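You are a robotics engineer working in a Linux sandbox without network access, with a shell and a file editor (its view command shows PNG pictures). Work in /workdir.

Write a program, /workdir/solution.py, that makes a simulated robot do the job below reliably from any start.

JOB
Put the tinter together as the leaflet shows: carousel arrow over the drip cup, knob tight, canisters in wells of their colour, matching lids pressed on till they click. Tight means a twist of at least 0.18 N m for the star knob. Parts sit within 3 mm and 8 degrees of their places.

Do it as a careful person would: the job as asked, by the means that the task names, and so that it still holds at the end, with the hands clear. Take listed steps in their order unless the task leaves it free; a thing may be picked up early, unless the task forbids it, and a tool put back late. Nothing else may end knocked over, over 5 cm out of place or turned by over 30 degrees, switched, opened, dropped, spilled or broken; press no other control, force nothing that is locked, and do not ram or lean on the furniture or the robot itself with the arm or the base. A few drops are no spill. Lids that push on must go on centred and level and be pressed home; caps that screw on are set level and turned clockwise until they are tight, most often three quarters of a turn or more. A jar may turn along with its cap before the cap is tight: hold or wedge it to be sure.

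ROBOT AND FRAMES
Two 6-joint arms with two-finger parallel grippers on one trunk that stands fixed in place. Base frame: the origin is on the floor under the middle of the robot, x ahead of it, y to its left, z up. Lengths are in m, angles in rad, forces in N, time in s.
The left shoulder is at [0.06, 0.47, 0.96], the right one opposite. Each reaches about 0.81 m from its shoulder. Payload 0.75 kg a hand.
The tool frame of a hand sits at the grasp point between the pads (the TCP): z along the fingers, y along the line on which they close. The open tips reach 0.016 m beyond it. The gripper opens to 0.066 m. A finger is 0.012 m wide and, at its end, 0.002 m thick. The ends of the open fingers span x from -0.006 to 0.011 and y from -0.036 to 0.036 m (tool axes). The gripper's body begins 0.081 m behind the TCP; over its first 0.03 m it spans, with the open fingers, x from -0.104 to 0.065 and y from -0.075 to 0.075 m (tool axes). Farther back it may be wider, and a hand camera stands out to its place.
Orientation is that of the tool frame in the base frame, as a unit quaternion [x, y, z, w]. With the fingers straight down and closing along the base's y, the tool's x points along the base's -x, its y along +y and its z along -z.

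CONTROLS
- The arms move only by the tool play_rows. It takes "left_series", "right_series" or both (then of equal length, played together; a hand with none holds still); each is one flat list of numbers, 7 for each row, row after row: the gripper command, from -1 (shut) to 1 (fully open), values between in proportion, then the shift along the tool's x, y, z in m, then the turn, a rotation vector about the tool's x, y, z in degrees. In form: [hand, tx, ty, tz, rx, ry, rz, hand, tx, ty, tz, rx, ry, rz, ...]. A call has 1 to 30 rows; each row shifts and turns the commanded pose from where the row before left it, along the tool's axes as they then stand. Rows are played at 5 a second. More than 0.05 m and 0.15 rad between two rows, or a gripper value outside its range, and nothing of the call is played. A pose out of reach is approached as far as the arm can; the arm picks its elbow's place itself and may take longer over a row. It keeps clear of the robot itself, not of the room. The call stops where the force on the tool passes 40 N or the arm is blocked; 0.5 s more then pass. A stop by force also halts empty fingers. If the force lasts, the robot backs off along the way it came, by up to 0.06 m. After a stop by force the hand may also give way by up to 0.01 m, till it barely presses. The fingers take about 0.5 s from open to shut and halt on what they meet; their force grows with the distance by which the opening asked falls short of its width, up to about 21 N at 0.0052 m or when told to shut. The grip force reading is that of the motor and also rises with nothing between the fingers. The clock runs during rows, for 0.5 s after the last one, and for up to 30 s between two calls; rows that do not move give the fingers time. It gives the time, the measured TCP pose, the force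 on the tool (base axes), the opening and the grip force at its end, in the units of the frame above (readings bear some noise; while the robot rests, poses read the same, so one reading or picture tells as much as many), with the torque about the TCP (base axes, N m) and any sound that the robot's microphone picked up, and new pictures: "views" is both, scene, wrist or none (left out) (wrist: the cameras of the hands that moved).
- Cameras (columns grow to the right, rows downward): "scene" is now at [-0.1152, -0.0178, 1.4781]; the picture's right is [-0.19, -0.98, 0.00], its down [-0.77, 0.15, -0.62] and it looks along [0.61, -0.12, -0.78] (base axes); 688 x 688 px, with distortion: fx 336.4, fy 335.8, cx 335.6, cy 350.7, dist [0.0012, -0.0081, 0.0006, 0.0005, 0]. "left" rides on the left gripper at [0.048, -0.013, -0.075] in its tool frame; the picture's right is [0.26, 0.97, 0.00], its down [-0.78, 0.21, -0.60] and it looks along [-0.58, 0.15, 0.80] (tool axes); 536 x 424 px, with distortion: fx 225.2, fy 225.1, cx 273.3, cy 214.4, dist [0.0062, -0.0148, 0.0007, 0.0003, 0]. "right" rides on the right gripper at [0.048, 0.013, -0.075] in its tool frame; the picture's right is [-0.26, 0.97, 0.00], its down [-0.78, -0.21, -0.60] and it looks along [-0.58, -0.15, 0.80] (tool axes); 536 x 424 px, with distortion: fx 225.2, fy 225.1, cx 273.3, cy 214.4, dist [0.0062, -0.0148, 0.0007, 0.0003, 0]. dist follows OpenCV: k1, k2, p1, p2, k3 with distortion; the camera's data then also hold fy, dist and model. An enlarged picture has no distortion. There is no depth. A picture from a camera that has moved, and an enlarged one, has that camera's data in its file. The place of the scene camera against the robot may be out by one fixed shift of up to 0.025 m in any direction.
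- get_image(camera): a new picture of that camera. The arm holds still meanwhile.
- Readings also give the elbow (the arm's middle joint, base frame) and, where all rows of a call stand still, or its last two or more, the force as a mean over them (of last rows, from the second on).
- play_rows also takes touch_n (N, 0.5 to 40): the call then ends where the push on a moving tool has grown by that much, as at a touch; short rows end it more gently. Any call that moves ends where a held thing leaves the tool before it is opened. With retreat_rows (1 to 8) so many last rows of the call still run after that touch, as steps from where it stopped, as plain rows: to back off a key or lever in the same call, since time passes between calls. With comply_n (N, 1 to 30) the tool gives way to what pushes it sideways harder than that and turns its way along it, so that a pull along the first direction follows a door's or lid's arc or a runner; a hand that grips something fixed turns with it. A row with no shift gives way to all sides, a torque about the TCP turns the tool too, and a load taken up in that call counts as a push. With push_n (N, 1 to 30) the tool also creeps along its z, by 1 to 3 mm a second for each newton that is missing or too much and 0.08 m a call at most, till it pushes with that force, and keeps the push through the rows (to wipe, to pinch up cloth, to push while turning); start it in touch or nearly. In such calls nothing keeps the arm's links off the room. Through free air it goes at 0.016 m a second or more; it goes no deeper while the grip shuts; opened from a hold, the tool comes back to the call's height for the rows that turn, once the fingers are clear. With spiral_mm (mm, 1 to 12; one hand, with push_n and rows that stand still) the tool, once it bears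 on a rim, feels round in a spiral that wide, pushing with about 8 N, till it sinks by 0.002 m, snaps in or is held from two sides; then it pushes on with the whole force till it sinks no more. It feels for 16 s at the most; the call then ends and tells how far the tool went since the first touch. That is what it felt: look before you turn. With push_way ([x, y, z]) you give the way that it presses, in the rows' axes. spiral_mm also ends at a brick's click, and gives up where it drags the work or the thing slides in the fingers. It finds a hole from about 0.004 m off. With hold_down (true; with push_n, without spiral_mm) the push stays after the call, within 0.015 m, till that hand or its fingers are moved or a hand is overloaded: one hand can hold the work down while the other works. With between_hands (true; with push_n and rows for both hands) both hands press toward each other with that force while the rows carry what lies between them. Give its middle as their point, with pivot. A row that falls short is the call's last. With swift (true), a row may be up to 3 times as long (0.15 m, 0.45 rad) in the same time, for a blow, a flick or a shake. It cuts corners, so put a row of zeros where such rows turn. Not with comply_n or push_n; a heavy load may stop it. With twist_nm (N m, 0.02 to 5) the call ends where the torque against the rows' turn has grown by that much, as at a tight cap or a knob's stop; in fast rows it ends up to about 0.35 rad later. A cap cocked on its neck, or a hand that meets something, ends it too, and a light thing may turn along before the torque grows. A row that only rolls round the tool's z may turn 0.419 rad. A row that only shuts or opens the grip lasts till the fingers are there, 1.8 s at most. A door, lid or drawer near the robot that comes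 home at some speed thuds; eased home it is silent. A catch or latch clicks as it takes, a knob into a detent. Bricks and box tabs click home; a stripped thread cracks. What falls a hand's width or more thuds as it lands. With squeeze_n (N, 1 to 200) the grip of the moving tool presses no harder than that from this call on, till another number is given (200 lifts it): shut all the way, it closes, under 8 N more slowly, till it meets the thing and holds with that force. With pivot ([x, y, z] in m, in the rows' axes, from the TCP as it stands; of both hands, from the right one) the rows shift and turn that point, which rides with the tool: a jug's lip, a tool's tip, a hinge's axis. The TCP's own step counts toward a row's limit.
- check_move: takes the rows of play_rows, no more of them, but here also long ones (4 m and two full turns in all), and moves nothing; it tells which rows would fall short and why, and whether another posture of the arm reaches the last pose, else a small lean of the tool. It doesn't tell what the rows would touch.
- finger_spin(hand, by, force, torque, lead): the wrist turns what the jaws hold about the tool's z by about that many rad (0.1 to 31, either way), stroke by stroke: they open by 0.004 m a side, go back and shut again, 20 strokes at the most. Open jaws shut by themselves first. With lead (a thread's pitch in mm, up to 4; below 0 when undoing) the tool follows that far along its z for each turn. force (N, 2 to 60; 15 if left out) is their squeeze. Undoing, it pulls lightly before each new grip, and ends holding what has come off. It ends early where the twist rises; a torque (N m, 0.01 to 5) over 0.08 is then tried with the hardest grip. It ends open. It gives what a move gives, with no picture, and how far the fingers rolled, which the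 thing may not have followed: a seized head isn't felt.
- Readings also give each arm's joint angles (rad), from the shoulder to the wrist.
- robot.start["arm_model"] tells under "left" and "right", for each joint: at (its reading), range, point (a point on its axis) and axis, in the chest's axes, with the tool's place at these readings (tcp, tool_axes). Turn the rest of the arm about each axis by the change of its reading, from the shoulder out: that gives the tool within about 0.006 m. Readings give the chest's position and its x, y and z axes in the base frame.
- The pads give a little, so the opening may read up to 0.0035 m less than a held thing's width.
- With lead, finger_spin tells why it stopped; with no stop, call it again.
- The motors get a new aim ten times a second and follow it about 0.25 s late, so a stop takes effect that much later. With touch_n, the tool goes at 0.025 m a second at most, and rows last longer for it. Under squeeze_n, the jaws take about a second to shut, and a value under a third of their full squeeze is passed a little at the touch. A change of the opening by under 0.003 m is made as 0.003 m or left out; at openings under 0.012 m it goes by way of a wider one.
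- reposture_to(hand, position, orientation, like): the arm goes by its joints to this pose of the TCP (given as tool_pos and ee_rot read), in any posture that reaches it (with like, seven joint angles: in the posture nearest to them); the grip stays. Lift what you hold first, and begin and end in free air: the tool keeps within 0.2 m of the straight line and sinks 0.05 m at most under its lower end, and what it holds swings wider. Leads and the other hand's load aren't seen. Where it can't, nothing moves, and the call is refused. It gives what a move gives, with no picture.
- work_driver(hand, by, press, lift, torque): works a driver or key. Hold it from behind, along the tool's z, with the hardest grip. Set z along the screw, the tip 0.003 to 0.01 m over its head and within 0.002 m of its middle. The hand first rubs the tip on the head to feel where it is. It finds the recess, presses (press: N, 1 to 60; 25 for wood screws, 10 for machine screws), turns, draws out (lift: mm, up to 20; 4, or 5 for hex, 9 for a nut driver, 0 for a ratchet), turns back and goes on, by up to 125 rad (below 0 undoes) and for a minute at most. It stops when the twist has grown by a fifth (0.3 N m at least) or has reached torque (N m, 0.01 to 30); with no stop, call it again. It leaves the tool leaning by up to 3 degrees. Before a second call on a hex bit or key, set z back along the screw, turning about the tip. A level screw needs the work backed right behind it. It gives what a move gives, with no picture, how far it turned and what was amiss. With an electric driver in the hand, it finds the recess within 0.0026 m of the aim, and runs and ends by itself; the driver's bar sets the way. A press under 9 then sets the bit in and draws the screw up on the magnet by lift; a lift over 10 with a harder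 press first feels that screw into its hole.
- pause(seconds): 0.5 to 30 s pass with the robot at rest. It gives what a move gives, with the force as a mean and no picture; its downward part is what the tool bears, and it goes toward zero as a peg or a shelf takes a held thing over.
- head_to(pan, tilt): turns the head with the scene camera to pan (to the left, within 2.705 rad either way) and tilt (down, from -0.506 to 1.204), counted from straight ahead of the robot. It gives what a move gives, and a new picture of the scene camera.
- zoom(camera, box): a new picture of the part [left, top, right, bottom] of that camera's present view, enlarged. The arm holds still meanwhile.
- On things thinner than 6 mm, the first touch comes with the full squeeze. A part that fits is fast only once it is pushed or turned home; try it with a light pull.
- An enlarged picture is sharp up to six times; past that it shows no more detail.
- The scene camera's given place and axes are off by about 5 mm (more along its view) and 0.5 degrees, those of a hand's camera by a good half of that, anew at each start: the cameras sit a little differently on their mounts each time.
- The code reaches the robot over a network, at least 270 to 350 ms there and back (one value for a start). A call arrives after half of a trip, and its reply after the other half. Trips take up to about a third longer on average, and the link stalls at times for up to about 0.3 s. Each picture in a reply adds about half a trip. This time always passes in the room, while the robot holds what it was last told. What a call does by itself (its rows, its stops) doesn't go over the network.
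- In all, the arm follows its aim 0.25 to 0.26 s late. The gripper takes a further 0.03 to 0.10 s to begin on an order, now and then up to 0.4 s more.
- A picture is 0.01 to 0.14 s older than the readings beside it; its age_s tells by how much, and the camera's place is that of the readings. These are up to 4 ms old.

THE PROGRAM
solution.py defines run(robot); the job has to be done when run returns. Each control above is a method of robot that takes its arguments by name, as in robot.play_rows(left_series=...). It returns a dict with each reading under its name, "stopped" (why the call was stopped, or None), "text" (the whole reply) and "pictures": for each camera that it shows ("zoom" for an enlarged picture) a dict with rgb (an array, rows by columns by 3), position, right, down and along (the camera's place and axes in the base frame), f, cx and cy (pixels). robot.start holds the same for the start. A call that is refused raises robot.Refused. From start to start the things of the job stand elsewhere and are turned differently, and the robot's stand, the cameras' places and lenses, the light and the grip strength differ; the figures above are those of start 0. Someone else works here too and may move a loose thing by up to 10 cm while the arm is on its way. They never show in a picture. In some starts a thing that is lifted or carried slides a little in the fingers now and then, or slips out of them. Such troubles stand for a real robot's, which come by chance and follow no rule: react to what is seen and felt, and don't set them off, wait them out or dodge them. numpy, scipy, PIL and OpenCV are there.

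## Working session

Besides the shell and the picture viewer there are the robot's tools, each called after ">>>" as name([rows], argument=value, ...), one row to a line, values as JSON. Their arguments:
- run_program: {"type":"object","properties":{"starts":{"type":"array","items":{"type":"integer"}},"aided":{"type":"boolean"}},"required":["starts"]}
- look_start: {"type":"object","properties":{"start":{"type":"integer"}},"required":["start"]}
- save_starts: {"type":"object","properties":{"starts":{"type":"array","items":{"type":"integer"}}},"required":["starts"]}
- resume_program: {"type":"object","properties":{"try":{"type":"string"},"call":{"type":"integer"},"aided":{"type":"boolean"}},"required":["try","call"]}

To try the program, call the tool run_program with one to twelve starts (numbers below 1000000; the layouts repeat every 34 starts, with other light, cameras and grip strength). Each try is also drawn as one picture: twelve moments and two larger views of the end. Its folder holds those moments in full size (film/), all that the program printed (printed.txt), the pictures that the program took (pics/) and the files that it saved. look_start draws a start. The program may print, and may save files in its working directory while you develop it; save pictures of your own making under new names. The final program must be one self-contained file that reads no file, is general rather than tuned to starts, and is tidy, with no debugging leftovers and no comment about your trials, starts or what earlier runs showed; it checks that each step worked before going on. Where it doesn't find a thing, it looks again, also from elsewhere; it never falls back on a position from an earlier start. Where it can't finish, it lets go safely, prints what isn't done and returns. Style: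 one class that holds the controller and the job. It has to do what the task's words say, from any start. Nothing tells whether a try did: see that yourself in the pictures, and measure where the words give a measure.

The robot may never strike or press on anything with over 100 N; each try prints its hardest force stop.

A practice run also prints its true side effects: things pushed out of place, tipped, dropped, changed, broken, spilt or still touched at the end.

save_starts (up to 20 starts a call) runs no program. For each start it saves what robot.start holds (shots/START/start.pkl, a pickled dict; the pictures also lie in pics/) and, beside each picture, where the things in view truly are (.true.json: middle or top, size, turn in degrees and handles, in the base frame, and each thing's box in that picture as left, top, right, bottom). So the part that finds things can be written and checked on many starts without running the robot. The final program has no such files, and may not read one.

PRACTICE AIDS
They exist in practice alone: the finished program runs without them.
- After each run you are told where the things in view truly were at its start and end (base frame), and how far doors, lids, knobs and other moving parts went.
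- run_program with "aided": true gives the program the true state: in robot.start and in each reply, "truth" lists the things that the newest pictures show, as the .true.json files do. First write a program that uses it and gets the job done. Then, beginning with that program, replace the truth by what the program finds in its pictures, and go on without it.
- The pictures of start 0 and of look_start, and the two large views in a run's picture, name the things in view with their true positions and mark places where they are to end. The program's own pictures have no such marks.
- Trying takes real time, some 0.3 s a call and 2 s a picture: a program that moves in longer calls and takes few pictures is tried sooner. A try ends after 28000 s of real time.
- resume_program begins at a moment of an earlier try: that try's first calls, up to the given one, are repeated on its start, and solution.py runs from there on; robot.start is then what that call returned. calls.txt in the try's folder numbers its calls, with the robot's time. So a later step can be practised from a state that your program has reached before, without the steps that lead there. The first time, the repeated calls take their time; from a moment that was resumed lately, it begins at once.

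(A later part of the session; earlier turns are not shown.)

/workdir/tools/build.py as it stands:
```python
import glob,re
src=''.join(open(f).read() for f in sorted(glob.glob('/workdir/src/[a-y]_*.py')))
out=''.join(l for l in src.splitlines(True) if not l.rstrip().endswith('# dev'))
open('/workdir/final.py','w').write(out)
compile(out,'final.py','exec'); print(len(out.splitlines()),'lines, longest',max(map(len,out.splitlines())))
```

```bash
cd /workdir && cat src/f_plan.py; cat dev/harness.py; cat dev/solution_dev.py
```

```text
# ---------------------------------------------------------------- choosing grasps

LEANS, STEEP_LEANS, ANY_LEAN = np.arange(0, 61, 10) * DEG, np.array([-50, -40, 40, 50]) * DEG, HEADINGS - 170 * DEG
JAW_ROOM, HOVER, LIFT, RACK_DEPTH, KNOB_PITCH = 16 * MM, 20 * MM, 45 * MM, 24 * MM, 1.25 * MM
WAYSIDE = (0.3, 0.0)
STOCK = {'carousel': 1, 'base': 1, 'leaflet': 1, **{f'{paint} {kind}': 1 for kind in ('canister', 'lid') for paint in WELL_ANGLES},
         'cup': 1, 'stirrer': 4, 'plunger': 4, 'knob': 1, 'spacer': 1}
STEPS = [[('cup', 'base')], [('carousel', 'base')], [('spacer', 'carousel')], [('knob', 'base')],
         [(paint + ' canister', 'carousel') for paint in WELL_ANGLES],
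         *([(name.format(paint), paint + ' canister') for paint in WELL_ANGLES] for name in ('stirrer', '{} lid', 'plunger'))]
LOOSE, SEATED, UNSURE = spread(1.2, 1.2, 0, 0, 0, 3), spread(.5, .5, 0, 0, 0, .5), spread(1, 1, 2, 1, 1, 1)


def is_loose(thing):
    """Whether this is a part that has yet to be fitted."""
    return thing.kind in HANDLING and (thing.seat is None or thing.seat.wayside)


def is_watched(thing):
    """Whether this is a part that may get out of place and that shows well enough to tell."""
    return is_loose(thing) or thing.kind in ('canister', 'lid', 'plunger')


def play_of(thing):
    """How far a thing may be from where the map has it; a stirrer shows too little in its canister to be corrected."""
    if thing.seat:
        return FIXED if thing.kind == 'stirrer' else SEATED
    if lies(thing.pose):
        return tumbled(thing) / 2
    return SEATED if thing.kind == 'base' else LOOSE


def grasp_on(part, lean, heading):
    """The tool's pose in the frame of the part that it holds."""
    axes = leaning(heading, lean)
    return pose(part.handling.height * UP - axes @ PAD, axes)


def grasps_at(arm, part, frame, rise, obstacles, leans=LEANS):
    """Rows (cost, lean, heading, six joints) for the ways to hold a part at the frame and to lift it by rise."""
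    rows = []
    obstacles = [other for other in obstacles
                 if np.linalg.norm(other.pose[:2, 3] - frame[:2, 3]) < 0.25 + other.shape.reach]
    for lean, heading in product(leans, HEADINGS):
        tool = frame @ grasp_on(part, lean, heading)
        slant, roll = np.arccos(np.clip(-tool[2, 2], -1, 1)), np.arcsin(abs(tool[2, 1]) * 0.999)
        if slant > 65 * DEG or roll > 35 * DEG:
            continue
        high = readings_for(arm, shifted(tool, rise * UP))
        for q in readings_for(arm, tool) if high else []:
            cost = max(awkwardness(arm.link, q), awkwardness(arm.link, nearest(high, q)))
            if cost < np.inf:
                gaps = gaps_to(obstacles, hand_points(arm, q, part.handling.width + JAW_ROOM))
                if gaps.min() > 3 * MM:
                    cost += np.sum((7 * MM / gaps) ** 2) + ((slant - 30 * DEG) / (25 * DEG)) ** 2 + (roll / (15 * DEG)) ** 2
                    rows.append([cost, lean, heading, *q])
    return np.array(rows).reshape(-1, 9)


def best_pair(takes, puts, period):
    """The cheapest way to take a part that also serves to put it down: cost, take, put.

    Without a period the part may be put down at any turn."""
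    if not len(takes) or not len(puts):
        return np.inf, None, None
    change = takes[:, None] - puts
    costs = takes[:, :1] + puts[:, 0] + 0.15 * np.sum(change[..., 6:] ** 2, -1)
    costs[np.abs(change[..., 1]) > DEG] = np.inf
    if period:
        costs[np.abs(wrapped(change[..., 2])) > DEG] = np.inf
    take, put = np.unravel_index(costs.argmin(), costs.shape)
    return costs[take, put], takes[take], puts[put]


def cheapest(moves):
    return min(moves, key=lambda move: move.cost, default=Record(cost=np.inf))


def seat_on(host, name, wayside=False):
    """Where a part of this name belongs on its host, and how deep it enters there."""
    kind, angle = name.split()[-1], WELL_ANGLES.get(name.split()[0], 0)
    place = {'cup': (RING_OFFSET, 0, 8), 'carousel': (0, 0, 70), 'spacer': (0, 0, 34), 'knob': (0, 0, 120.4),
             'canister': (WELL_RADIUS * np.cos(angle), WELL_RADIUS * np.sin(angle), 6.4),
             'stirrer': (0, 0, 4), 'lid': (0, 0, 67.8), 'plunger': (BARREL_OFFSET, 0, 3)}[kind]
    local = upright(np.array(place) * MM, angle * (kind == 'canister'))
    return Record(wayside=wayside, host=host, local=local, mouths=HANDLING[kind].mouths, depth=HANDLING[kind].mouths[0])


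def seat_at(frame, depth=0.0):
    """A place on the table, or this deep in the rack, where a part rests for a while."""
    return Record(wayside=True, host=None, local=frame, mouths=[depth] if depth else [], depth=depth)


def pose_of(seat):
    return seat.local if seat.host is None else seat.host.pose @ seat.local


def finished_top(base):
    """The carousel and what stands on it, as they will be at the end."""
    bodies = [body('carousel', base.pose @ seat_on(base, 'carousel').local)]
    for paint in WELL_ANGLES:
        canister = body(paint + ' canister', bodies[0].pose @ seat_on(bodies[0], paint + ' canister').local)
        bodies += [canister] + [body(name, canister.pose @ seat_on(canister, name).local) for name in ('stirrer', paint + ' lid', 'plunger')]
    return bodies


def footprint(part):
    """The radius within which a standing part stays, however it is turned."""
    return np.max(np.abs(part.shape.middle[:2]) + part.shape.half[:2])
exec(open('/workdir/tools/lib.py').read())
import io, traceback, copyreg
class _P(pickle.Pickler):
    def persistent_id(self,o):
        for n,s in SHAPES.items():
            if o is s: return n
        return None
class _U(pickle.Unpickler):
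    def persistent_load(self,p): return SHAPES[p]
def dump(o,path):
    with open(path,'wb') as f: _P(f).dump(o)
def undump(path):
    with open(path,'rb') as f: return _U(f).load()
class Proxy:
    def __init__(s,r): s.r=r; s.start=r.start; s.Refused=r.Refused; s.n=0; s.last=r.start; s.log=[]
    def __getattr__(s,k):
        f=getattr(s.r,k)
        def g(**a):
            s.n+=1
            try: r=f(**a)
            except s.Refused as e:
                with open('trace.txt','a') as o: print('   REFUSED',k,{x:np.round(y,3).tolist() if isinstance(y,list) else y for x,y in a.items()},file=o)
                raise
            if 'time_s' in r: s.last=r
            s.log.append((s.n,k,a,{x:y for x,y in r.items() if x!='pictures'})); return r
        return g
def fmt(x):
    if isinstance(x,np.ndarray): return '['+' '.join('%.1f'%v if abs(v)>=1 or True else '%.2f'%v for v in x.ravel())+']'
    if isinstance(x,(float,np.floating)): return '%.2f'%x
    return str(x)
class Enough(Exception): pass
class Dev(Assembler):
    nlook=0; traces=None; pictures=True
    def say(s,*a):
        with open('trace.txt','a') as f: print('%d t%.0f'%(s.robot.n,s.robot.last['time_s']),*map(fmt,a),file=f)
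        if a[0] in ('STOP',): print('%d t%.0f'%(s.robot.n,s.robot.last['time_s']),*[fmt(x)[:90] for x in a],flush=True)
    def take(s,arm,part,way):
        stood=stands(part.pose); Assembler.take(s,arm,part,way)
        if not stood or len(s.undone())>s.cfg.get('dropfrom',20): return
        drops=s.cfg.get('drop',{}); k=part.name if part.name in drops else part.kind
        if drops.get(k):
            tilt=drops[k].pop(0)
            if tilt is not None:
                if tilt: s.glide(arm,nudged(arm.tool,np.r_[0,0,0,tilt*DEG*arm.tool[:3,1]]))
                s.say('DROPPING',part.name); wide=min((arm.width+.008)/.033-1,1)
                s.robot.play_rows(**{arm.name+'_series':[wide,0,0,0,0,0,0]*3})
                s.moved(arm,s.robot.play_rows(**{arm.name+'_series':[-1,0,0,0,0,0,0]}))
                s.look(arm)
    def heard(s,reply): return reply.get('heard') or ''
    def truth(s,n): return [(t['centre'],t['yaw']) for t in s.robot.last.get('truth',[]) if n in t['name']]
    def trace(s,tag,arm,q,way,free,goal):
        s.traces=(s.traces or [])+[(s.robot.n,arm.name,q,arm.joints,way,free,arm.bias,arm.held and arm.held.kind,step_between(goal,arm.tool))]
    def shown(s,tag,view,cam):
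        save([overlay(view,cam,s.things,1)],'%s_%d.jpg'%(tag,s.robot.n),1)
    def looked(s,arm,views,before,cam,slid):
        low=[(t.name,int(t.seen),round(float(t.support),2)) for t in s.things if t.seen>=20 and t.support<.45 and t.kind!='leaflet' and t is not arm.held]
        h=arm.held
        s.say('    look',step_between(before,cam)*1e3,*(('held',int(h.seen),h.support,slid*1e3) if h else ()),low or '')
        if s.pictures: save([overlay(v,cam,s.things,2 if k==0 else 1) for k,v in enumerate(views)],'look_%d.jpg'%s.robot.n,len(views))
    def checkpoint(s,step):
        if step==0:
            step=20-len(s.undone())
            if step>=s.cfg['until']<20: raise Enough()
        st={k:v for k,v in vars(s).items() if k not in('robot','traces','prepare')}
        dump((step,st,{k:v for k,v in s.robot.start.items()}),'state_%d.pkl'%s.robot.n); s.say('== checkpoint',step)
def begin(robot):
    P=Proxy(robot); cfg=json.load(open('/workdir/dev/cfg.json'))
    if robot.start['time_s']>0:
        step,st,start=undump('/workdir/runs/%s/state_%d.pkl'%(cfg['try'],cfg['call']))
        job=Dev.__new__(Dev); vars(job).update(st); job.robot=P; P.n=cfg['call']; P.start=start
    else:
        job=Dev(P); step=None
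    job.cfg=cfg
    return job,step,cfg
def finish(job):
    job.checkpoint(99)
    pickle.dump((job.robot.log,job.traces),open('log.pkl','wb'))
def run_steps(robot):
    job,step,cfg=begin(robot)
    if step is not None: job.prepare=lambda: None
    try: job.assemble()
    except Enough: pass
    except Exception: traceback.print_exc(file=__import__('sys').stdout)
    finish(job)

def run_drops(robot):
    job,step,cfg=begin(robot)
    try:
        job.prepare()
        for part in [t for k in cfg['kinds'] for t in job.things if t.kind==k]:
            if part not in job.things or not stands(part.pose): continue
            job.cfg['drop']={part.kind:[0]}
            try:
                ways=[(w,a) for a,_,ws in job.takes([part]) for w in ws]
                if not ways: continue
                w,a=min(ways,key=lambda o:o[0][0]); job.take(a,part,w)
            except RuntimeError as e: job.say('MISHAP',e)
            try:
                for a in job.arms: job.withdraw(a)
                job.survey(); job.checkpoint(1)
                job.say('TRUTH',[(t['name'],t['centre'],t['yaw']) for t in job.robot.last.get('truth',[]) if part.kind in t['name']])
            except RuntimeError as e: job.say('MISHAP',e)
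    except Exception: traceback.print_exc(file=__import__('sys').stdout)
    finish(job)
exec(open('/workdir/dev/harness.py').read())
def run(robot): run_steps(robot)
```

```bash
cd /workdir && cat src/g_robot.py
```

```text
# ---------------------------------------------------------------- the robot and its job

class Assembler:
    """Drives both arms, keeps the map of the table and works through the leaflet."""

    def __init__(self, robot):
        self.robot, self.things, self.arms = robot, [], []
        self.scene_error, self.last_seen, self.doubted = np.eye(4), {}, []
        self.sounds, self.twists = '', []
        start = robot.start
        for name, side in (('left', 1), ('right', -1)):
            mount = inverse(self.read_tool(start, name)) @ view_of(start['pictures'][name]).given
            self.arms.append(Record(
                name=name, link=linkage(start['arm_model'][name], np.array(start['chest position'])),
                rest=pose([0.34, 0.48 * side, 1.08], leaning(-50 * DEG * side, 45 * DEG)), parked=False,
                given_mount=mount, mount=mount,
                error=np.zeros(18), doubt=FIRST_DOUBT, bias=np.zeros(6), aim=None, jaws=1.0, held=None, grip=None))
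        self.note(start)
        for arm in self.arms:
            self.reset_aim(arm)

    # ---- moving

    @staticmethod
    def read_tool(reply, name):
        return pose(reply[name + '_tool_pos'], Rotation.from_quat(reply[name + '_ee_rot']).as_matrix())

    def note(self, reply):
        """Takes the readings of a reply."""
        for arm in self.arms:
            rough = np.delete(reply[arm.name + '_joint angles'], 2)
            arm.joints = nearest(joints_for(arm.link, self.read_tool(reply, arm.name)) or [rough], rough)
            arm.width = reply[arm.name + '_gripper_width']
            self.follow(arm)
        return reply

    @staticmethod
    def follow(arm):
        arm.tool = true_tool(arm, arm.joints)
        if arm.held:
            arm.held.pose = arm.tool @ arm.grip

    @staticmethod
    def aim_for(arm, q, way, push=0.0):
        """The joints to command so that the arm, moving this way and pushing down so hard, comes to rest at q."""
        give, friction = give_and_friction(arm.link, q, (arm.held.handling.weight if arm.held else 0) - push)
        return q - give + friction * np.clip(way / 2e-3, -1, 1) + arm.bias

    def reset_aim(self, arm):
        """Takes the commanded pose to be the one that holds the arm where it is."""
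        arm.aim = forward(arm.link, self.aim_for(arm, arm.joints, np.zeros(6)))[0]

    @staticmethod
    def rows_to(arm, joints):
        """Rows that take the commanded pose to that of these joints."""
        start, goal, rows = arm.aim, forward(arm.link, joints)[0], []
        step = step_between(start, goal)
        count = int(max(np.linalg.norm(step[:3]) / 0.045, np.linalg.norm(step[3:]) / 0.145)) + 1
        for share in np.arange(1, count + 1) / count:
            change = inverse(arm.aim) @ nudged(start, step * share)
            rows.append([arm.jaws, *change[:3, 3], *rotation_vector(change) / DEG])
            arm.aim = nudged(start, step * share)
        return rows

    def moved(self, arm, reply):
        """Takes the reply to a move, and notices if the part has left the fingers."""
        self.note(reply)
        arm.parked = False
        self.sounds += reply.get('heard') or ''
        if reply['stopped']:
            self.say('STOP', reply['stopped'])  # dev
            self.reset_aim(arm)
        if arm.held and ('left the tool' in (reply['stopped'] or '') or arm.width < arm.held.handling.width - 6 * MM):
            part, arm.held = arm.held, None
            self.forget(part)
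            raise RuntimeError(f'the {part.name} slipped out of the fingers')
        return reply

    def play(self, arm, rows, **options):
        for first in range(0, len(rows), 30):
            series = [float(value) for row in rows[first:first + 30] for value in row]
            reply = self.moved(arm, self.robot.play_rows(**{arm.name + '_series': series}, **options))
            if reply['stopped']:
                break
        return reply

    def glide(self, arm, *goals, pace=0.02, push=0.0, free=True, **options):
        """Moves the tool through the goals on straight lines, by pace for each row. In free air it learns from the miss."""
        tool, q, rows = arm.tool, arm.joints, []
        for goal in goals:
            step = step_between(tool, goal)
            count = int(max(np.linalg.norm(step[:3]) / pace, np.linalg.norm(step[3:]) / 0.125)) + 1
            for share in np.arange(1, count + 1) / count:
                before, q = q, nearest(readings_for(arm, nudged(tool, step * share)), q)
                rows += self.rows_to(arm, self.aim_for(arm, q, (q - before) * count, push))
            tool = goal
        reply = self.play(arm, rows + [[arm.jaws, 0, 0, 0, 0, 0, 0]], **options)
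        self.trace('glide', arm, q, (q - before) * count, free, goal)  # dev
        if free:
            if reply['stopped']:
                raise RuntimeError(f'the {arm.name} arm was stopped: {reply["stopped"]}')
            arm.bias = arm.bias + 0.3 * np.clip(q - arm.joints, -0.01, 0.01)
        return reply

    def press(self, arm, tool, force):
        """Bears down with this force at the tool pose and lets up again, all in one call so that no sound is missed."""
        q = nearest(readings_for(arm, tool), arm.joints)
        pushes = force * np.array([0.2, 0.4, 0.55, 0.7, 0.8, 0.9, 1, 1, 1, 1, 0.6, 0.3, 0])
        self.play(arm, [row for push in pushes for row in self.rows_to(arm, self.aim_for(arm, q, np.zeros(6), push))])
        self.say('  pressed', force, self.sounds, step_between(tool, arm.tool) * 1e3)  # dev

    def set_jaws(self, arm, width, **options):
        arm.jaws = float(np.clip((width + 0.3 * MM) / (33 * MM) - 1, -1, 1)) if width else -1.0
        return self.play(arm, [[arm.jaws, 0, 0, 0, 0, 0, 0]], **options)

    def swing(self, arm, q):
        """Goes to q on a straight line of the joints; by rows where the robot finds no way by itself."""
        aim = self.aim_for(arm, q, q - arm.joints)
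        tool = forward(arm.link, aim)[0]
        try:
            reply = self.robot.reposture_to(hand=arm.name, position=tool[:3, 3].tolist(), like=np.insert(aim, 2, 0).tolist(),
                                            orientation=Rotation.from_matrix(tool[:3, :3]).as_quat().tolist())
            arm.aim = tool
            self.moved(arm, reply)
        except self.robot.Refused:
            self.say('refused', arm.joints * 10, q * 10)  # dev
            path = np.linspace(arm.joints, q, int(np.abs(q - arm.joints).max() / 0.1) + 2)[1:]
            reply = self.play(arm, [row for stop in path for row in self.rows_to(arm, self.aim_for(arm, stop, q - arm.joints))])
        if reply['stopped'] or np.linalg.norm(step_between(true_tool(arm, q), arm.tool)[:3]) > 0.03:
            raise RuntimeError(f'the {arm.name} arm was held up: {reply["stopped"]}')

    def room_at(self, arm, q):
        """The least gap between the arm, with what it holds, and anything else."""
        points = hand_points(arm, q, arm.width)
        if arm.held:
            rims = carry(true_tool(arm, q) @ arm.grip, outline(arm.held.shape, UP, 10 * MM)[0])
            points = np.vstack([points, np.c_[rims, np.zeros(len(rims))]])
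        return gaps_to([thing for thing in self.things if thing is not arm.held], points).min()

    @staticmethod
    def raised(arm, q, height):
        """Joints with the tool this much higher: straight up where the arm reaches, else by lifting its shoulder."""
        for lift in np.linspace(0, height / 0.6, 5):
            tool = true_tool(arm, q - lift * np.eye(6)[1])
            postures = readings_for(arm, pose(true_tool(arm, q)[:3, 3] + height * UP, tool[:3, :3]))
            if postures and awkwardness(arm.link, nearest(postures, q)) < np.inf and np.abs(nearest(postures, q) - q).max() < 1:
                return nearest(postures, q)
        return q - height / 0.6 * np.eye(6)[1]

    def travel(self, arm, goal):
        """Goes to the joints of the goal in short swings, by way of raised places where that is needed to keep well clear."""
        start = arm.joints
        ends = [(true_tool(arm, q), self.room_at(arm, q)) for q in (start, goal)]

        def clear(q, margin):
            steps = [(step_between(end, true_tool(arm, q)), room) for end, room in ends]
            wanted = min(0.75 * room - MM + 0.25 * max(np.linalg.norm(step[:2]) + 0.1 * np.linalg.norm(step[3:]) - 0.025, 0)
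                         for step, room in steps)
            return self.room_at(arm, q) > min(wanted, margin)

        def divided(stops, pitch):
            return [q for a, b in zip(stops, stops[1:]) for q in np.linspace(a, b, int(np.abs(b - a).max() / pitch) + 2)[1:]]

        heights = sorted(product((0, 0.04, 0.08, 0.13, 0.2, 0.3), repeat=2), key=lambda pair: sum(pair) + max(pair))
        for margin, (first, last) in product((0.048, 0.025), heights):
            stops = [start] + [self.raised(arm, q, height) for q, height in ((start, first), (goal, last)) if height] + [goal]
            if all(clear(q, margin) for q in divided(stops, 0.03)):
                self.say('  travel', margin, first, last)  # dev
                for q in divided(stops, 1.4):
                    self.swing(arm, q)
                return
        raise RuntimeError(f'the {arm.name} arm has no free way')

    def other(self, arm):
        return self.arms[arm is self.arms[0]]

    def park(self, arm):
        if not arm.parked:
            self.travel(arm, min(readings_for(arm, arm.rest), key=lambda q: abs(q[3])))
            arm.parked = True

    # ---- seeing

    def picture(self, camera, box=None):
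        if box is None:
            return view_of(self.robot.get_image(camera=camera)['pictures'][camera])
        return view_of(self.robot.zoom(camera=camera, box=[float(edge) for edge in box])['pictures']['zoom'])

    def table_view(self):
        """The table as the scene camera shows it, in three enlargements."""
        wide = view_of(self.robot.start['pictures']['scene'])
        half, size = 0.36 * wide.focal[0], np.array(wide.blind.shape[::-1])
        middles = np.clip(project(wide, wide.given, [(0.5, y, 0.78) for y in (-0.05, 0.3, -0.4)]), half, size - half)
        return panorama([self.picture('scene', [*middle - half, *middle + half]) for middle in middles])

    def named(self, name):
        return [thing for thing in self.things if thing.name == name]

    def forget(self, thing):
        """Takes a thing off the map, together with what sat on it."""
        for other in [other for other in self.things if other.seat and other.seat.host is thing]:
            self.forget(other)
        self.things = [other for other in self.things if other is not thing]
        self.last_seen[thing.name] = thing.pose[:3, 3]

    def seek(self, view, camera, names, doubted=()):
        """Adds the missing things of these names that the view shows, standing or fallen, except for doubted sightings."""
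        for name in names:
            missing = STOCK[name] - len(self.named(name))
            found = search(view, camera, self.things, name, missing) if missing else []
            sure = best_apart([thing for thing in found if thing.score > 0.4 or name not in self.last_seen], self.things, missing)
            if len(sure) < missing:
                found += search_fallen(view, camera, self.things + sure, name, missing - len(sure))
            if name in self.last_seen and missing:  # dev
                self.say('  seek', name, *[(round(t.score, 2), np.round(t.pose[:3, 3], 3).tolist(), round(t.pose[2, 2], 1)) for t in sorted(found, key=lambda t: -t.score)[:4]])  # dev
            self.things += [thing for thing in best_apart(found, self.things, missing)
                            if not any(np.allclose(thing.pose[:3, 2:], other.pose[:3, 2:], atol=[0.2, 0.004]) for other in doubted)]

    def map_afresh(self, view, camera):
        """Finds everything, and from that the camera's true pose."""
        for names in (('carousel', 'base'), STOCK):
            self.seek(view, camera, names)
            spreads = dict.fromkeys(range(len(self.things)), spread(20, 20, 0, 0, 0, 5))
            camera, _ = fit([view], camera, spread(0, 0, 15, .5, .5, 0), self.things, spreads, (5, 4, 3, 2))
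        return camera

    def check_map(self, view, camera):
        """Forgets what is no longer in its place; returns the camera's true pose."""
        spreads = {index: play_of(thing) for index, thing in enumerate(self.things)}
        camera, _ = fit([view], camera, spread(1, 1, 1, .1, .1, .1), self.things, spreads, (3, 2))
        scores = [thing.support * colour_support(view, camera, self.things, index) for index, thing in enumerate(self.things)]
        for thing, score in list(zip(self.things, scores)):
            self.say('  survey', thing.name, int(thing.seen), thing.support, score, bool(thing.seat))  # dev
            thing.excused, thing.missed = thing.excused or thing.missed, False
            if is_watched(thing) and score < (0.12 if is_loose(thing) else 0.02) and thing.seen > 12:
                self.forget(thing)
        return camera

    def survey(self):
        """Maps the table with both arms out of the way: keeps what is still in its place and seeks the rest."""
        for arm in self.arms:
            self.park(arm)
        view = self.table_view()
        camera = self.scene_error @ view.given
        balance(view, camera)
        camera = self.check_map(view, camera) if self.things else self.map_afresh(view, camera)
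        self.scene_error = camera @ inverse(view.given)
        self.seek(view, camera, STOCK, self.doubted)
        places = [plunger.pose[:2, 3] for plunger in self.named('plunger') if stands(plunger.pose)]
        if len(places) > 1 and not self.named('rack'):
            along = np.linalg.svd(places - np.mean(places, 0))[2][0]
            self.things.append(body('rack', upright([*np.mean(places, 0), TABLE_Z], np.arctan2(along[1], along[0]) + np.pi / 2)))
        self.shown('survey', view, camera)  # dev

    def scout(self, name):
        """Looks for a missing thing with the hands' cameras: from over its last place first, then over the rest of the table."""
        last = self.last_seen.get(name, np.array([0.5, 0, TABLE_Z]))
        spots = table_spots(0.22, (0.3, 0.8), (-0.55, 0.5))
        for spot in [last, *sorted(spots, key=lambda other: np.linalg.norm(other - last))]:
            aloft = body('cup', pose([*spot[:2], TABLE_Z + 0.2]))
            ways = [(way, arm) for arm in self.arms for way in grasps_at(arm, aloft, aloft.pose, 0, self.things, LEANS[3:])]
            if ways:
                way, arm = min(ways, key=lambda option: option[0][0])
                self.park(self.other(arm))
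                self.travel(arm, way[3:])
                self.set_jaws(arm, 66 * MM)
                view, camera = self.look(arm)
                balance(view, camera)
                self.seek(view, camera, [name])
                self.shown('scout', view, camera)  # dev
                if len(self.named(name)) == STOCK[name]:
                    return

    def find_camera(self, arm):
        """Finds how the hand's camera sits, and then where the arm truly is."""
        view = self.picture(arm.name)
        mount, support = find_mount(view, arm.mount, arm.width)
        self.say('mount', arm.name, step_between(arm.mount, mount) * 1e3, support)  # dev
        arm.mount = mount
        self.look(arm)

    def look(self, arm, unsure=None):
        """Corrects the arm, the things in view and the held part's place in the fingers from the hand's camera.

        The height and tilt of the unsure part are measured too. Returns the view and the camera's pose."""
        view = self.picture(arm.name)
        mask_fingers(view, arm.mount, arm.width)
        arm.joints = nearest(joints_for(arm.link, view.given @ inverse(arm.given_mount)) or [arm.joints], arm.joints)
        self.follow(arm)
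        camera = arm.tool @ arm.mount
        arm.doubt = arm.doubt + DRIFT
        slopes = np.transpose([step_between(camera, true_tool(arm, arm.joints, arm.error + change) @ arm.mount)
                               for change in 1e-5 * np.eye(18)]) / 1e-5
        doubt = np.linalg.cholesky(slopes @ arm.doubt @ slopes.T)
        spreads = {index: UNSURE if thing is unsure else play_of(thing) for index, thing in enumerate(self.things)
                   if thing is not arm.held and thing.kind != 'leaflet'}
        before = camera  # dev
        if np.linalg.norm(doubt[:3]) > 2 * MM:
            edges = visible_edges(view, camera, self.things, spreads)
            camera = nudged(camera, -rough_step(view, camera, edges, camera[:3, 3], doubt))
            if arm.held:
                arm.held.pose = camera @ inverse(arm.mount) @ arm.grip
        camera, covariance = fit([view], camera, doubt, self.things, spreads, (7, 4, 2, 2))
        calibrate(arm, slopes, camera, covariance)
        self.follow(arm)
        for thing in self.things:
            thing.missed |= is_watched(thing) and thing is not arm.held and not thing.excused and thing.seen > 30 and thing.support < 0.05
        old = arm.held and arm.held.pose  # dev
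        if arm.held:
            self.find_held(arm, view, camera)
        self.looked(arm, [view], before, camera, step_between(old, arm.held.pose) if arm.held else 0)  # dev
        return view, camera

    def find_held(self, arm, view, camera):
        """Measures how the part sits in the fingers; if it isn't seen where it was, it is sought farther down."""
        part, start, trials = arm.held, arm.held.pose, []
        axes = np.column_stack([np.cross(arm.tool[:3, 1], start[:3, 2]), arm.tool[:3, 1], start[:3, 2]])
        slide = spread(1.5, .4, 1, .3, 1, 2, axes, -part.handling.height * start[:3, 2])
        for drop in np.array([0, 3, 6, 9, 13, 18]) * MM:
            part.pose = shifted(start, -drop * UP)
            fit([view], camera, FIXED, self.things, {self.things.index(part): slide}, (7, 4, 2, 2))
            trials.append((part.support - 0.2 * (drop > 0), part.pose))
            if trials[0][0] > 0.5 or part.seen < 9:
                break
        part.pose = max(trials, key=lambda trial: trial[0])[1]
        arm.grip = inverse(arm.tool) @ part.pose
```

```bash
cd /workdir && cat src/h_job.py
```

```text
    # ---- planning

    def places_for(self, part, seat, leans=None):
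        """For each arm, the ways to hold the part at the seat."""
        frame = pose_of(seat)
        obstacles = [thing for thing in self.things if thing is not part] + [body(part.name, frame)]
        if leans is None:
            leans = LEANS if stands(part.pose) else ANY_LEAN if lies(frame) else np.r_[-LEANS[1:], LEANS]
        return {arm.name: grasps_at(arm, part, frame, seat.depth + HOVER, obstacles, leans) for arm in self.arms}

    def takes(self, parts):
        """For each arm and part, the ways to take it."""
        return [(arm, part, grasps_at(arm, part, part.pose, LIFT, self.things, LEANS if stands(part.pose) else ANY_LEAN))
                for arm in self.arms for part in parts]

    def free_spots(self, part, radius, near=WAYSIDE):
        """A few places on the table with this much room for the part, the nearest first."""
        spots = table_spots(0.02, (0.3, 0.7), (-0.5, 0.45))
        others, chosen = [thing for thing in self.things if thing is not part], []
        if part.kind != 'carousel':
            others += finished_top(self.named('base')[0])[:1]
        for spot in spots[np.argsort(np.linalg.norm(spots[:, :2] - near, axis=1))]:
            if len(chosen) < 5 and all(np.linalg.norm(spot - other) > 0.05 for other in chosen):
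                if gaps_to(others, np.array([[*spot + z * UP, radius] for z in (0.005, 0.07)]))[:-2].min() > 0:
                    chosen.append(spot)
        return chosen

    def waysides(self, part):
        """Seats where the part can stand for a while; a plunger stands only in a barrel."""
        if part.kind == 'plunger':
            taken = [other.seat.host for other in self.named('plunger') if other.seat]
            return [seat_on(host, 'plunger', wayside=True) for host in self.things if host.kind == 'canister' and host not in taken]
        return [seat_at(upright(spot)) for spot in self.free_spots(part, footprint(part) + 0.02)]

    @staticmethod
    def moves(takes, puts, seat, extra=0.0):
        """The best move to the seat for each of the takes that has one."""
        pairs = [best_pair(ways, puts[arm.name], part.handling.period) for arm, part, ways in takes]
        return [Record(cost=cost + extra, take=take, put=put, arm=arm, part=part, seat=seat)
                for (cost, take, put), (arm, part, _) in zip(pairs, takes) if cost + extra < np.inf]

    def plan(self, parts, seat):
        """Moves toward the seat for one of these like parts; by way of a wayside if no one grasp serves well."""
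        takes = self.takes(parts)
        if not any(len(ways) for _, _, ways in takes):
            return []
        part, period = parts[0], parts[0].handling.period
        puts = self.places_for(part, seat)
        moves = self.moves(takes, {name: ways[ways[:, 1] >= 0] for name, ways in puts.items()}, seat)
        if cheapest(moves).cost > 9:
            for wayside in self.waysides(part):
                stops = self.places_for(part, wayside)
                for turn in HEADINGS if period else [0]:
                    turned = {name: ways - turn * np.eye(9)[2] for name, ways in stops.items()}
                    onward = min(best_pair(turned[name], puts[name], period)[0] for name in puts)
                    stop = Record(**{**vars(wayside), 'local': wayside.local @ upright([0, 0, 0], turn)})
                    moves += self.moves(takes, turned, stop, 3 + (onward if stands(part.pose) else min(onward, 8)))
        if cheapest(moves).cost > 25 and not stands(part.pose):
            moves += self.plan_laying(part, takes)
        return moves

    def plan_laying(self, part, takes):
        """Moves that lay a fallen part down elsewhere, turned so that it can be stood up from there."""
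        moves, rest = [], FALLEN[part.kind][0]
        rest = rest @ upright([0, 0, 0], roll_of(part.pose) - roll_of(rest))
        for spot, yaw in product(self.free_spots(part, part.shape.reach + 0.03, (0.4, 0))[:2], HEADINGS[::3]):
            stop = seat_at(upright(spot, yaw) @ rest)
            onward = min(ways[:, 0].min(initial=np.inf) for ways in self.places_for(part, stop, STEEP_LEANS).values())
            if onward < 8:
                moves += self.moves(takes, self.places_for(part, stop), stop, 20 + 2 * onward)
        return moves

    def plan_aside(self, part, near=WAYSIDE):
        """Moves that stand a part out of the way, as near to this place as there is room."""
        takes, stops = self.takes([part]), [seat_at(upright(spot)) for spot in self.free_spots(part, footprint(part) + 0.045, near)]
        return [move for stop in stops for move in self.moves(takes, self.places_for(part, stop), stop)]

    def plan_room(self, hemmed):
        """Moves that take away the nearest loose neighbour of a part that no hand can get at."""
        middle = carry(hemmed.pose, hemmed.shape.middle)
        gaps = [(np.linalg.norm(part.pose[:2, 3] - middle[:2]), part) for part in self.things
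                if is_loose(part) and stands(part.pose) and part.kind != 'plunger' and part is not hemmed]
        for gap, part in sorted(gaps, key=lambda pair: pair[0]):
            if gap < 0.15 and (moves := self.plan_aside(part)):
                return moves
        return []

    def plan_strokes(self, knob):
        """The arm, the first grasp and the angle of the best stroke for turning the knob."""
        options = []
        for arm in self.arms:
            ways = grasps_at(arm, knob, knob.pose, LIFT, self.things, np.r_[-LEANS[2:], LEANS[2:]])
            for way in ways:
                last, cost = way, way[0]
                for angle in HEADINGS[1:13]:
                    onward = ways[(ways[:, 1] == way[1]) & (np.abs(wrapped(ways[:, 2] - way[2] + angle)) < DEG)
                                  & (np.abs(ways[:, 3:] - last[3:]).max(1) < 0.45)]
                    if not len(onward):
                        break
                    last, cost = onward[0], max(cost, onward[0, 0])
                    options.append((cost + 8 / angle, arm, way, angle))
        if not options:
            raise RuntimeError('no hand can turn the knob')
        return min(options, key=lambda option: option[0])[1:]

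    def in_the_way(self):
        """A loose part that the finished carousel would hit or leave out of reach, if there is one."""
        top = finished_top(self.named('base')[0])
        for part in self.things:
            gap = np.linalg.norm(part.pose[:2, 3] - top[0].pose[:2, 3]) - footprint(top[0]) - footprint(part)
            if is_loose(part) and part.kind not in ('carousel', 'plunger') and gap < 0.06:
                costs = [grasps_at(arm, part, part.pose, LIFT, self.things + top)[:, 0].min(initial=99) for arm in self.arms]
                if gap < 0.012 or min(costs) > 3:
                    return part
        return None

    # ---- taking and putting

    def expect_order(self):
        for thing in self.things:
            if thing.missed:
                raise RuntimeError(f'the {thing.name} seems to have been moved')

    def approach(self, arm, part, tool, like, opening):
        """Brings the open hand down to the part, to the pose that tool() gives, looking on the way."""
        self.park(self.other(arm))
        self.travel(arm, nearest(readings_for(arm, shifted(tool(), LIFT * UP)), like))
        self.set_jaws(arm, opening)
        for heights in ([0.022], [0.008, 0]):
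            self.look(arm)
            if is_loose(part) and part.seen > 8 and part.support < 0.25:
                self.doubted.append(part)
                self.forget(part)
                raise RuntimeError(f'the {part.name} is not where it was')
            self.expect_order()
            self.glide(arm, *(shifted(tool(), height * UP) for height in heights), pace=0.012)

    def take(self, arm, part, way):
        """Grips the part and lifts it."""
        data = part.handling

        def grasp():
            tool = part.pose @ grasp_on(part, *way[1:3])
            tips = carry(tool, [FINGER[k] * MM + [0, side * (data.width + JAW_ROOM) / 2, 0] for k in (0, 1) for side in (1, -1)])
            return shifted(tool, max(TABLE_Z - tips[:, 2].min(), 0) * UP)

        self.approach(arm, part, grasp, way[3:], data.width + JAW_ROOM)
        self.set_jaws(arm, 0, squeeze_n=200)
        self.say('  width %.1f' % (arm.width * 1e3), 'miss', step_between(grasp(), arm.tool) * 1e3, int(part.seen), part.support)  # dev
        if abs(arm.width - data.width) > 5 * MM:
            raise RuntimeError(f'the fingers missed the {part.name}')
        grip = inverse(arm.tool) @ part.pose
        arm.held, arm.grip = part, shifted(grip, [0, -carry(grip, data.height * UP)[1], 0])
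        home = part.seat or seat_at(part.pose, RACK_DEPTH * (part.kind == 'plunger' and stands(part.pose)))
        arm.home, part.seat, self.sounds = (home, 0, way[3:]), None, ''
        self.look(arm)
        self.glide(arm, shifted(arm.tool, 0.01 * UP), shifted(arm.tool, max(LIFT, home.depth + HOVER) * UP), pace=0.012)
        self.look(arm)

    def put(self, arm, seat, turn, like):
        """Brings the held part to the seat, lowers it in stage by stage and lets go."""
        part = arm.held

        def frame():
            return pose_of(seat) @ upright([0, 0, 0], turn)

        def over(height, aside=0.0):
            return shifted(frame(), height * UP + aside) @ inverse(arm.grip)

        def offset():
            return part.pose[:3, 3] - frame()[:3, 3]

        self.travel(arm, nearest(readings_for(arm, over(seat.depth + HOVER)), like))
        self.look(arm)
        if seat is not arm.home[0]:
            self.expect_order()
        self.glide(arm, over(seat.depth + 8 * MM), pace=8 * MM)
        self.look(arm)
        for mouth in seat.mouths:
            self.enter(arm, mouth, over, offset)
        for push in (3, 6):
            self.glide(arm, over(min(offset()[2], 8 * MM)), over(0), pace=6 * MM, free=False, push=push)
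            self.look(arm)
            self.say('  seen', step_between(frame(), part.pose) * 1e3)  # dev
            if offset()[2] < 2.5 * MM:
                break
        if offset()[2] > 12 * MM:
            raise RuntimeError(f'the {part.name} does not go home')
        self.let_go(arm, seat, frame())

    def enter(self, arm, mouth, over, offset):
        """Lowers the held part through a mouth. Where it catches, it is lifted and aimed at the likeliest place
        that is left, allowing for how far off the arm tends to land."""
        spots = np.mgrid[-14:15, -14:15, 0:1].reshape(3, -1).T * 0.25 * MM
        belief, aside, misses = np.exp(-np.linalg.norm(spots, axis=1) / (0.6 * MM)), np.zeros(3), []
        for attempt in range(16):
            if attempt or offset()[2] > mouth + 12 * MM:
                self.glide(arm, over(mouth + 6 * MM, aside), pace=8 * MM, free=False)
                self.look(arm)
            self.say('  above', mouth * 1e3, offset() * 1e3, aside * 1e3)  # dev
            self.glide(arm, over(mouth + 2 * MM, aside), over(mouth - 6 * MM, aside), pace=3 * MM, free=False)
            self.look(arm)
            self.say('  PECK', arm.held.name, mouth * 1e3, attempt, offset() * 1e3)  # dev
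            if offset()[2] < max(mouth - 3 * MM, mouth / 2) + min(0.3 * attempt, 1.2) * MM:
                return
            landed = offset() * [1, 1, 0]
            misses.append(landed - aside)
            belief *= 1 - 0.85 * np.exp(-np.sum((spots - landed) ** 2, 1) / (0.7 * MM) ** 2)
            aside = spots[belief.argmax()] - np.sum(misses, 0) / (len(misses) + 0.5)
        raise RuntimeError(f'the {arm.held.name} does not go into its place')

    def let_go(self, arm, seat, frame):
        """Opens the hand, lifts it clear and checks that the part has stayed; the black parts show too little for that."""
        part = arm.held
        self.glide(arm, arm.tool, free=False)
        arm.held, part.seat = None, seat if seat.host else None
        settle(part, frame)
        self.set_jaws(arm, part.handling.width + JAW_ROOM)
        self.glide(arm, shifted(arm.tool, 0.01 * UP), shifted(arm.tool, LIFT * UP), pace=0.012)
        self.look(arm, part)
        miss, part.pose = step_between(frame, part.pose), frame
        self.say('  left', miss * 1e3, int(part.seen), part.support)  # dev
        if part.kind not in ('knob', 'stirrer') and seat.host:
            if part.seen > 8 and (part.support < 0.25 or miss[2] > 4.5 * MM):
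                part.seat = Record(**{**vars(seat), 'wayside': True})
                raise RuntimeError(f'the {part.name} does not sit in its place')
            part.pose = nudged(frame, miss * [1, 1, 0, 0, 0, 1])

    def make(self, moves):
        """Makes the cheapest of the moves."""
        if not moves:
            raise RuntimeError('no hand can bring the part to its place')
        move = cheapest(moves)
        self.say(move.part.name, move.arm.name, 'lean/heading', move.take[1:3] / DEG, move.put[2] / DEG, 'cost', move.take[0], move.put[0], move.seat.local[:3, 2:].T * [[1], [1e3]] if move.seat.wayside else 'final')  # dev
        self.take(move.arm, move.part, move.take)
        self.put(move.arm, move.seat, move.put[2] - move.take[2], move.put[3:])

    # ---- fastening

    def tighten(self, knob):
        """Turns the knob clockwise, stroke by stroke, till the pads slip on it at well over the twist that is asked."""
        arm, way, angle = self.plan_strokes(knob)
        self.say('strokes', arm.name, way[1:3] / DEG, angle / DEG, way[0], way[3:])  # dev
        axes, spacer, twists = knob.pose[:3, :3], self.named('spacer')[0], self.twists

        def grasp(turn=0.0):
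            return pose(knob.pose[:3, 3], axes) @ grasp_on(knob, way[1], way[2] - turn)

        def gap():
            return knob.pose[2, 3] - spacer.pose[2, 3] - 2 * spacer.shape.half[2]

        self.approach(arm, knob, grasp, way[3:], knob.handling.width + JAW_ROOM)
        turns = np.linspace(0, angle, int(angle / 0.12) + 2)
        for _ in range(int(20 * np.pi / angle)):
            self.set_jaws(arm, 0, squeeze_n=25)
            if abs(arm.width - knob.handling.width) > 5 * MM:
                raise RuntimeError('the fingers missed the knob')
            reply = self.glide(arm, *map(grasp, turns[1:]), free=False, push=1)
            twists.append(reply[arm.name + '_wrist_torque'][2])
            self.say('stroke', len(twists), arm.width * 1e3, reply[arm.name + '_grasp_force'], step_between(grasp(angle), arm.tool) * 1e3, 'T', np.array(reply[arm.name + '_wrist_torque']) * 100, self.heard(reply))  # dev
            knob.pose = shifted(knob.pose, -min(angle / (2 * np.pi) * KNOB_PITCH, gap()) * UP)
            self.set_jaws(arm, 40 * MM)
            self.glide(arm, *map(grasp, turns[-2::-1]))
            if len(twists) > 4 and min(twists[-2:]) > np.median(twists) + 0.2:
                break
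        else:
            raise RuntimeError('the knob does not get tight')
        self.glide(arm, shifted(arm.tool, 0.01 * UP), shifted(arm.tool, LIFT * UP), pace=0.012)
        self.say('  gap', gap() * 1e3)  # dev
        knob.pose, knob.fast = shifted(knob.pose, -gap() * UP), True

    def press_home(self, lid):
        """Presses the lid with a fingertip on each side of the stirrer, harder each time, till it is heard to snap."""
        ways = [(way[0] + np.abs(way[3:] - arm.joints).sum(), arm, way) for arm, _, ways in self.takes([lid]) for way in ways]
        if not ways:
            raise RuntimeError(f'no hand can press the {lid.name}')
        _, arm, way = min(ways, key=lambda option: option[0])
        axes = lid.pose[:3, :3] @ leaning(way[2], way[1])

        def tips(height):
            return pose(lid.pose[:3, 3] + (2 * lid.shape.half[2] + height) * UP - axes @ FINGERTIP, axes)

        self.approach(arm, lid, lambda: tips(5 * MM), way[3:], 20 * MM)
        for force in (25, 34, 44, 56, 70, 85):
            self.press(arm, tips(0), force)
            lid.fast = 'snap' in self.sounds or 'click' in self.sounds
            if lid.fast:
                break
        self.glide(arm, tips(10 * MM), tips(LIFT), pace=0.012)
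        if not lid.fast:
            raise RuntimeError(f'the {lid.name} does not click')

    # ---- the job

    def fitted(self, name, host):
        """The part of this name that sits on the host, if there is one."""
        return next((part for part in self.named(name) if not is_loose(part) and part.seat.host.name == host), None)

    def done(self, name, host):
        part = self.fitted(name, host)
        if name == 'knob' and part and self.cfg.get('loose'):  # dev
            return True  # dev
        return part is not None and (part.fast or part.kind not in ('knob', 'lid'))

    def advance(self, name, host):
        """Makes one move toward having a part of this name fitted to the host."""
        if part := self.fitted(name, host):
            return (self.tighten if name == 'knob' else self.press_home)(part)
        parts = [part for part in self.named(name) if is_loose(part)]
        if not parts or not self.named(host):
            raise RuntimeError(f'the {host if parts else name} is not to be seen')
        seat = seat_on(self.named(host)[0], name)
        moves = self.plan([part for part in parts if stands(part.pose)], seat)
        for part, grip in product(parts, [HANDLING[parts[0].kind]] + [MID_SHAFT] * (name == 'stirrer')):
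            if not moves and not stands(part.pose):
                part.handling = grip
                moves = self.plan([part], seat)
        if name == 'carousel' and moves and not cheapest(moves).seat.wayside and (part := self.in_the_way()):
            moves = self.plan_aside(part, part.pose[:2, 3])
        return self.make(moves or self.plan_room(parts[0]))

    def withdraw(self, arm):
        """After a mishap: puts back what the hand holds, or failing that lets it go where it is, and lifts the hand clear."""
        if arm.held:
            try:
                self.swing(arm, self.raised(arm, arm.joints, arm.held.handling.mouths[0] + HOVER))
                self.put(arm, *arm.home)
            except RuntimeError as mishap:
                print(f'While putting it back: {mishap}.')
                self.say('MISHAP', 'in withdrawing', mishap)  # dev
                if arm.held:
                    self.forget(arm.held)
                arm.held = None
        if not arm.parked:
            self.set_jaws(arm, arm.width + JAW_ROOM)
            self.swing(arm, self.raised(arm, arm.joints, LIFT))

    def work_through(self, step):
        """Fits the parts of one step of the leaflet. After a mishap it maps the table anew and goes on with the next."""
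        self.doubted, trouble, mishaps, searches = [], False, 0, 0
        for _ in range(14 + 6 * len(step)):
            if mishaps > 8 + 2 * len(step):
                break
            try:
                if trouble:
                    for arm in self.arms:
                        self.withdraw(arm)
                    self.survey()
                trouble, left = False, self.undone([step])
                self.checkpoint(0)  # dev
                if not left:
                    return
                name, host = left[mishaps % len(left)]
                for needed in (host, name):
                    if len(self.named(needed)) < STOCK[needed] and searches < 3:
                        self.scout(needed)
                        searches += len(self.named(needed)) < STOCK[needed]
                self.advance(name, host)
            except RuntimeError as mishap:
                print(f'Trouble: {mishap}.')
                self.say('MISHAP', mishap)  # dev
                trouble, mishaps = True, mishaps + 1
        raise RuntimeError(f'the {step[0][0].split()[-1]} step could not be finished')

    def prepare(self):
        self.survey()
        for arm in self.arms:
            self.find_camera(arm)

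    def undone(self, steps=STEPS):
        return [(name, host) for step in steps for name, host in step if not self.done(name, host)]

    def assemble(self):
        """Works through the leaflet, checks the result with the hands clear and makes good what has come undone."""
        try:
            self.prepare()
            for _ in range(3):
                for step in STEPS:
                    self.work_through(step)
                self.survey()
                if not self.undone():
                    print('The tinter is assembled.')
                    return
        except (RuntimeError, self.robot.Refused) as trouble:
            print(f'Giving up: {trouble}.')
        for arm in self.arms:
            with suppress(RuntimeError, self.robot.Refused):
                self.withdraw(arm)
                self.park(arm)
        print('Not done:', ', '.join(f'{name} on the {host}' for name, host in self.undone()))


def run(robot):
    Assembler(robot).assemble()
```

```bash
cd /workdir && python tools/build.py && cp final.py solution.py && grep -n "say\|# dev\|trace" solution.py | head; echo '{"until":20}' > dev/cfg.json; python -c "import pyflakes" ; python -c "import pylint"; nproc
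```

```text
1743 lines, longest 145
2Traceback (most recent call last):
  File "<string>", line 1, in <module>
    import pyflakes
ModuleNotFoundError: No module named 'pyflakes'
Traceback (most recent call last):
  File "<string>", line 1, in <module>
    import pylint
ModuleNotFoundError: No module named 'pylint'
```

>>> run_program(starts=[208,209])

```text
start 208: the program ran to its end; ended at 1412 s after 897 calls; force stops 0; side effects: none; picture: runs/034_start208/film.png
truly, at the start (base frame, m): drip cup middle [0.427, 0.414, 0.756], turned -107.0 degrees; tinter carousel middle [0.502, 0.227, 0.757], turned -98.0 degrees; brass spacer middle [0.498, 0.399, 0.744], turned -88.0 degrees; red tint canister middle [0.303, -0.232, 0.777], turned -10.0 degrees; tint stirrer middle [0.659, -0.163, 0.794], turned 12.0 degrees; pump plunger middle [0.687, -0.233, 0.799], turned -85.0 degrees; yellow tint canister middle [0.446, -0.132, 0.777], turned -1.0 degrees; tint stirrer middle [0.614, -0.243, 0.794], turned 8.0 degrees; pump plunger middle [0.691, -0.283, 0.799], turned -85.0 degrees; blue tint canister middle [0.43, -0.315, 0.777], turned -15.0 degrees; tint stirrer middle [0.621, -0.316, 0.794], turned 2.0 degrees; pump plunger middle [0.695, -0.332, 0.799], turned -85.0 degrees; green tint canister middle [0.447, -0.223, 0.777], turned 33.0 degrees; tint stirrer middle [0.598, -0.414, 0.794], turned 24.0 degrees; pump plunger middle [0.699, -0.382, 0.799], turned -85.0 degrees; star knob middle [0.661, 0.439, 0.754], turned -129.0 degrees
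truly, at the end (base frame, m): drip cup middle [0.45, -0.01, 0.764], turned -174.0 degrees; tinter carousel middle [0.54, -0.01, 0.827], turned -90.0 degrees; brass spacer middle [0.54, -0.01, 0.848], turned -168.0 degrees; red tint canister middle [0.488, 0.041, 0.853], turned 135.0 degrees; tint stirrer middle [0.497, -0.052, 0.874], turned 34.0 degrees; pump plunger middle [0.608, 0.057, 0.873], turned -43.0 degrees; yellow tint canister middle [0.489, -0.061, 0.853], turned -135.0 degrees; tint stirrer middle [0.583, -0.053, 0.874], turned 15.0 degrees; pump plunger middle [0.471, 0.058, 0.873], turned -40.0 degrees; blue tint canister middle [0.59, -0.06, 0.853], turned -46.0 degrees; tint stirrer middle [0.496, 0.032, 0.874], turned 27.0 degrees; pump plunger middle [0.472, -0.078, 0.873], turned -59.0 degrees; green tint canister middle [0.59, 0.04, 0.853], turned 46.0 degrees; tint stirrer middle [0.582, 0.031, 0.874], turned 75.0 degrees; pump plunger middle [0.608, -0.078, 0.873], turned -65.0 degrees; star knob middle [0.54, -0.01, 0.867], turned -139.0 degrees
Trouble: the green lid is not where it was.
The tinter is assembled.

start 209: the program ran to its end; ended at 1418 s after 932 calls; force stops 0; side effects: none; picture: runs/034_start209/film.png
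truly, at the start (base frame, m): drip cup middle [0.38, 0.327, 0.756], turned -94.0 degrees; tinter carousel middle [0.437, 0.099, 0.757], turned -80.0 degrees; brass spacer middle [0.53, 0.301, 0.744], turned -102.0 degrees; red tint canister middle [0.38, -0.42, 0.777], turned -13.0 degrees; tint stirrer middle [0.613, -0.27, 0.794], turned -3.0 degrees; pump plunger middle [0.736, -0.273, 0.799], turned -85.0 degrees; yellow tint canister middle [0.331, -0.177, 0.777], turned -21.0 degrees; tint stirrer middle [0.612, -0.344, 0.794], turned -17.0 degrees; pump plunger middle [0.74, -0.322, 0.799], turned -85.0 degrees; blue tint canister middle [0.371, -0.524, 0.777], turned 31.0 degrees; tint stirrer middle [0.616, -0.407, 0.794], turned 11.0 degrees; pump plunger middle [0.745, -0.372, 0.799], turned -85.0 degrees; green tint canister middle [0.439, -0.311, 0.777], turned -9.0 degrees; tint stirrer middle [0.663, -0.508, 0.794], turned -12.0 degrees; pump plunger middle [0.749, -0.422, 0.799], turned -85.0 degrees; star knob middle [0.67, 0.291, 0.754], turned -68.0 degrees
truly, at the end (base frame, m): drip cup middle [0.45, -0.111, 0.764], turned -80.0 degrees; tinter carousel middle [0.54, -0.11, 0.827], turned -90.0 degrees; brass spacer middle [0.541, -0.11, 0.848], turned -158.0 degrees; red tint canister middle [0.488, -0.059, 0.853], turned 136.0 degrees; tint stirrer middle [0.498, -0.153, 0.874], turned 3.0 degrees; pump plunger middle [0.471, -0.177, 0.873], turned -64.0 degrees; yellow tint canister middle [0.489, -0.16, 0.853], turned -137.0 degrees; tint stirrer middle [0.583, -0.154, 0.874], turned -3.0 degrees; pump plunger middle [0.607, -0.18, 0.873], turned -40.0 degrees; blue tint canister middle [0.59, -0.162, 0.853], turned -46.0 degrees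; tint stirrer middle [0.496, -0.067, 0.874], turned 46.0 degrees; pump plunger middle [0.471, -0.042, 0.873], turned -86.0 degrees; green tint canister middle [0.59, -0.061, 0.853], turned 45.0 degrees; tint stirrer middle [0.582, -0.068, 0.874], turned 25.0 degrees; pump plunger middle [0.608, -0.044, 0.873], turned -60.0 degrees; star knob middle [0.54, -0.11, 0.867], turned -89.0 degrees
Trouble: the yellow lid does not sit in its place.
Trouble: the yellow lid does not sit in its place.
Trouble: the yellow lid does not sit in its place.
The tinter is assembled.
```

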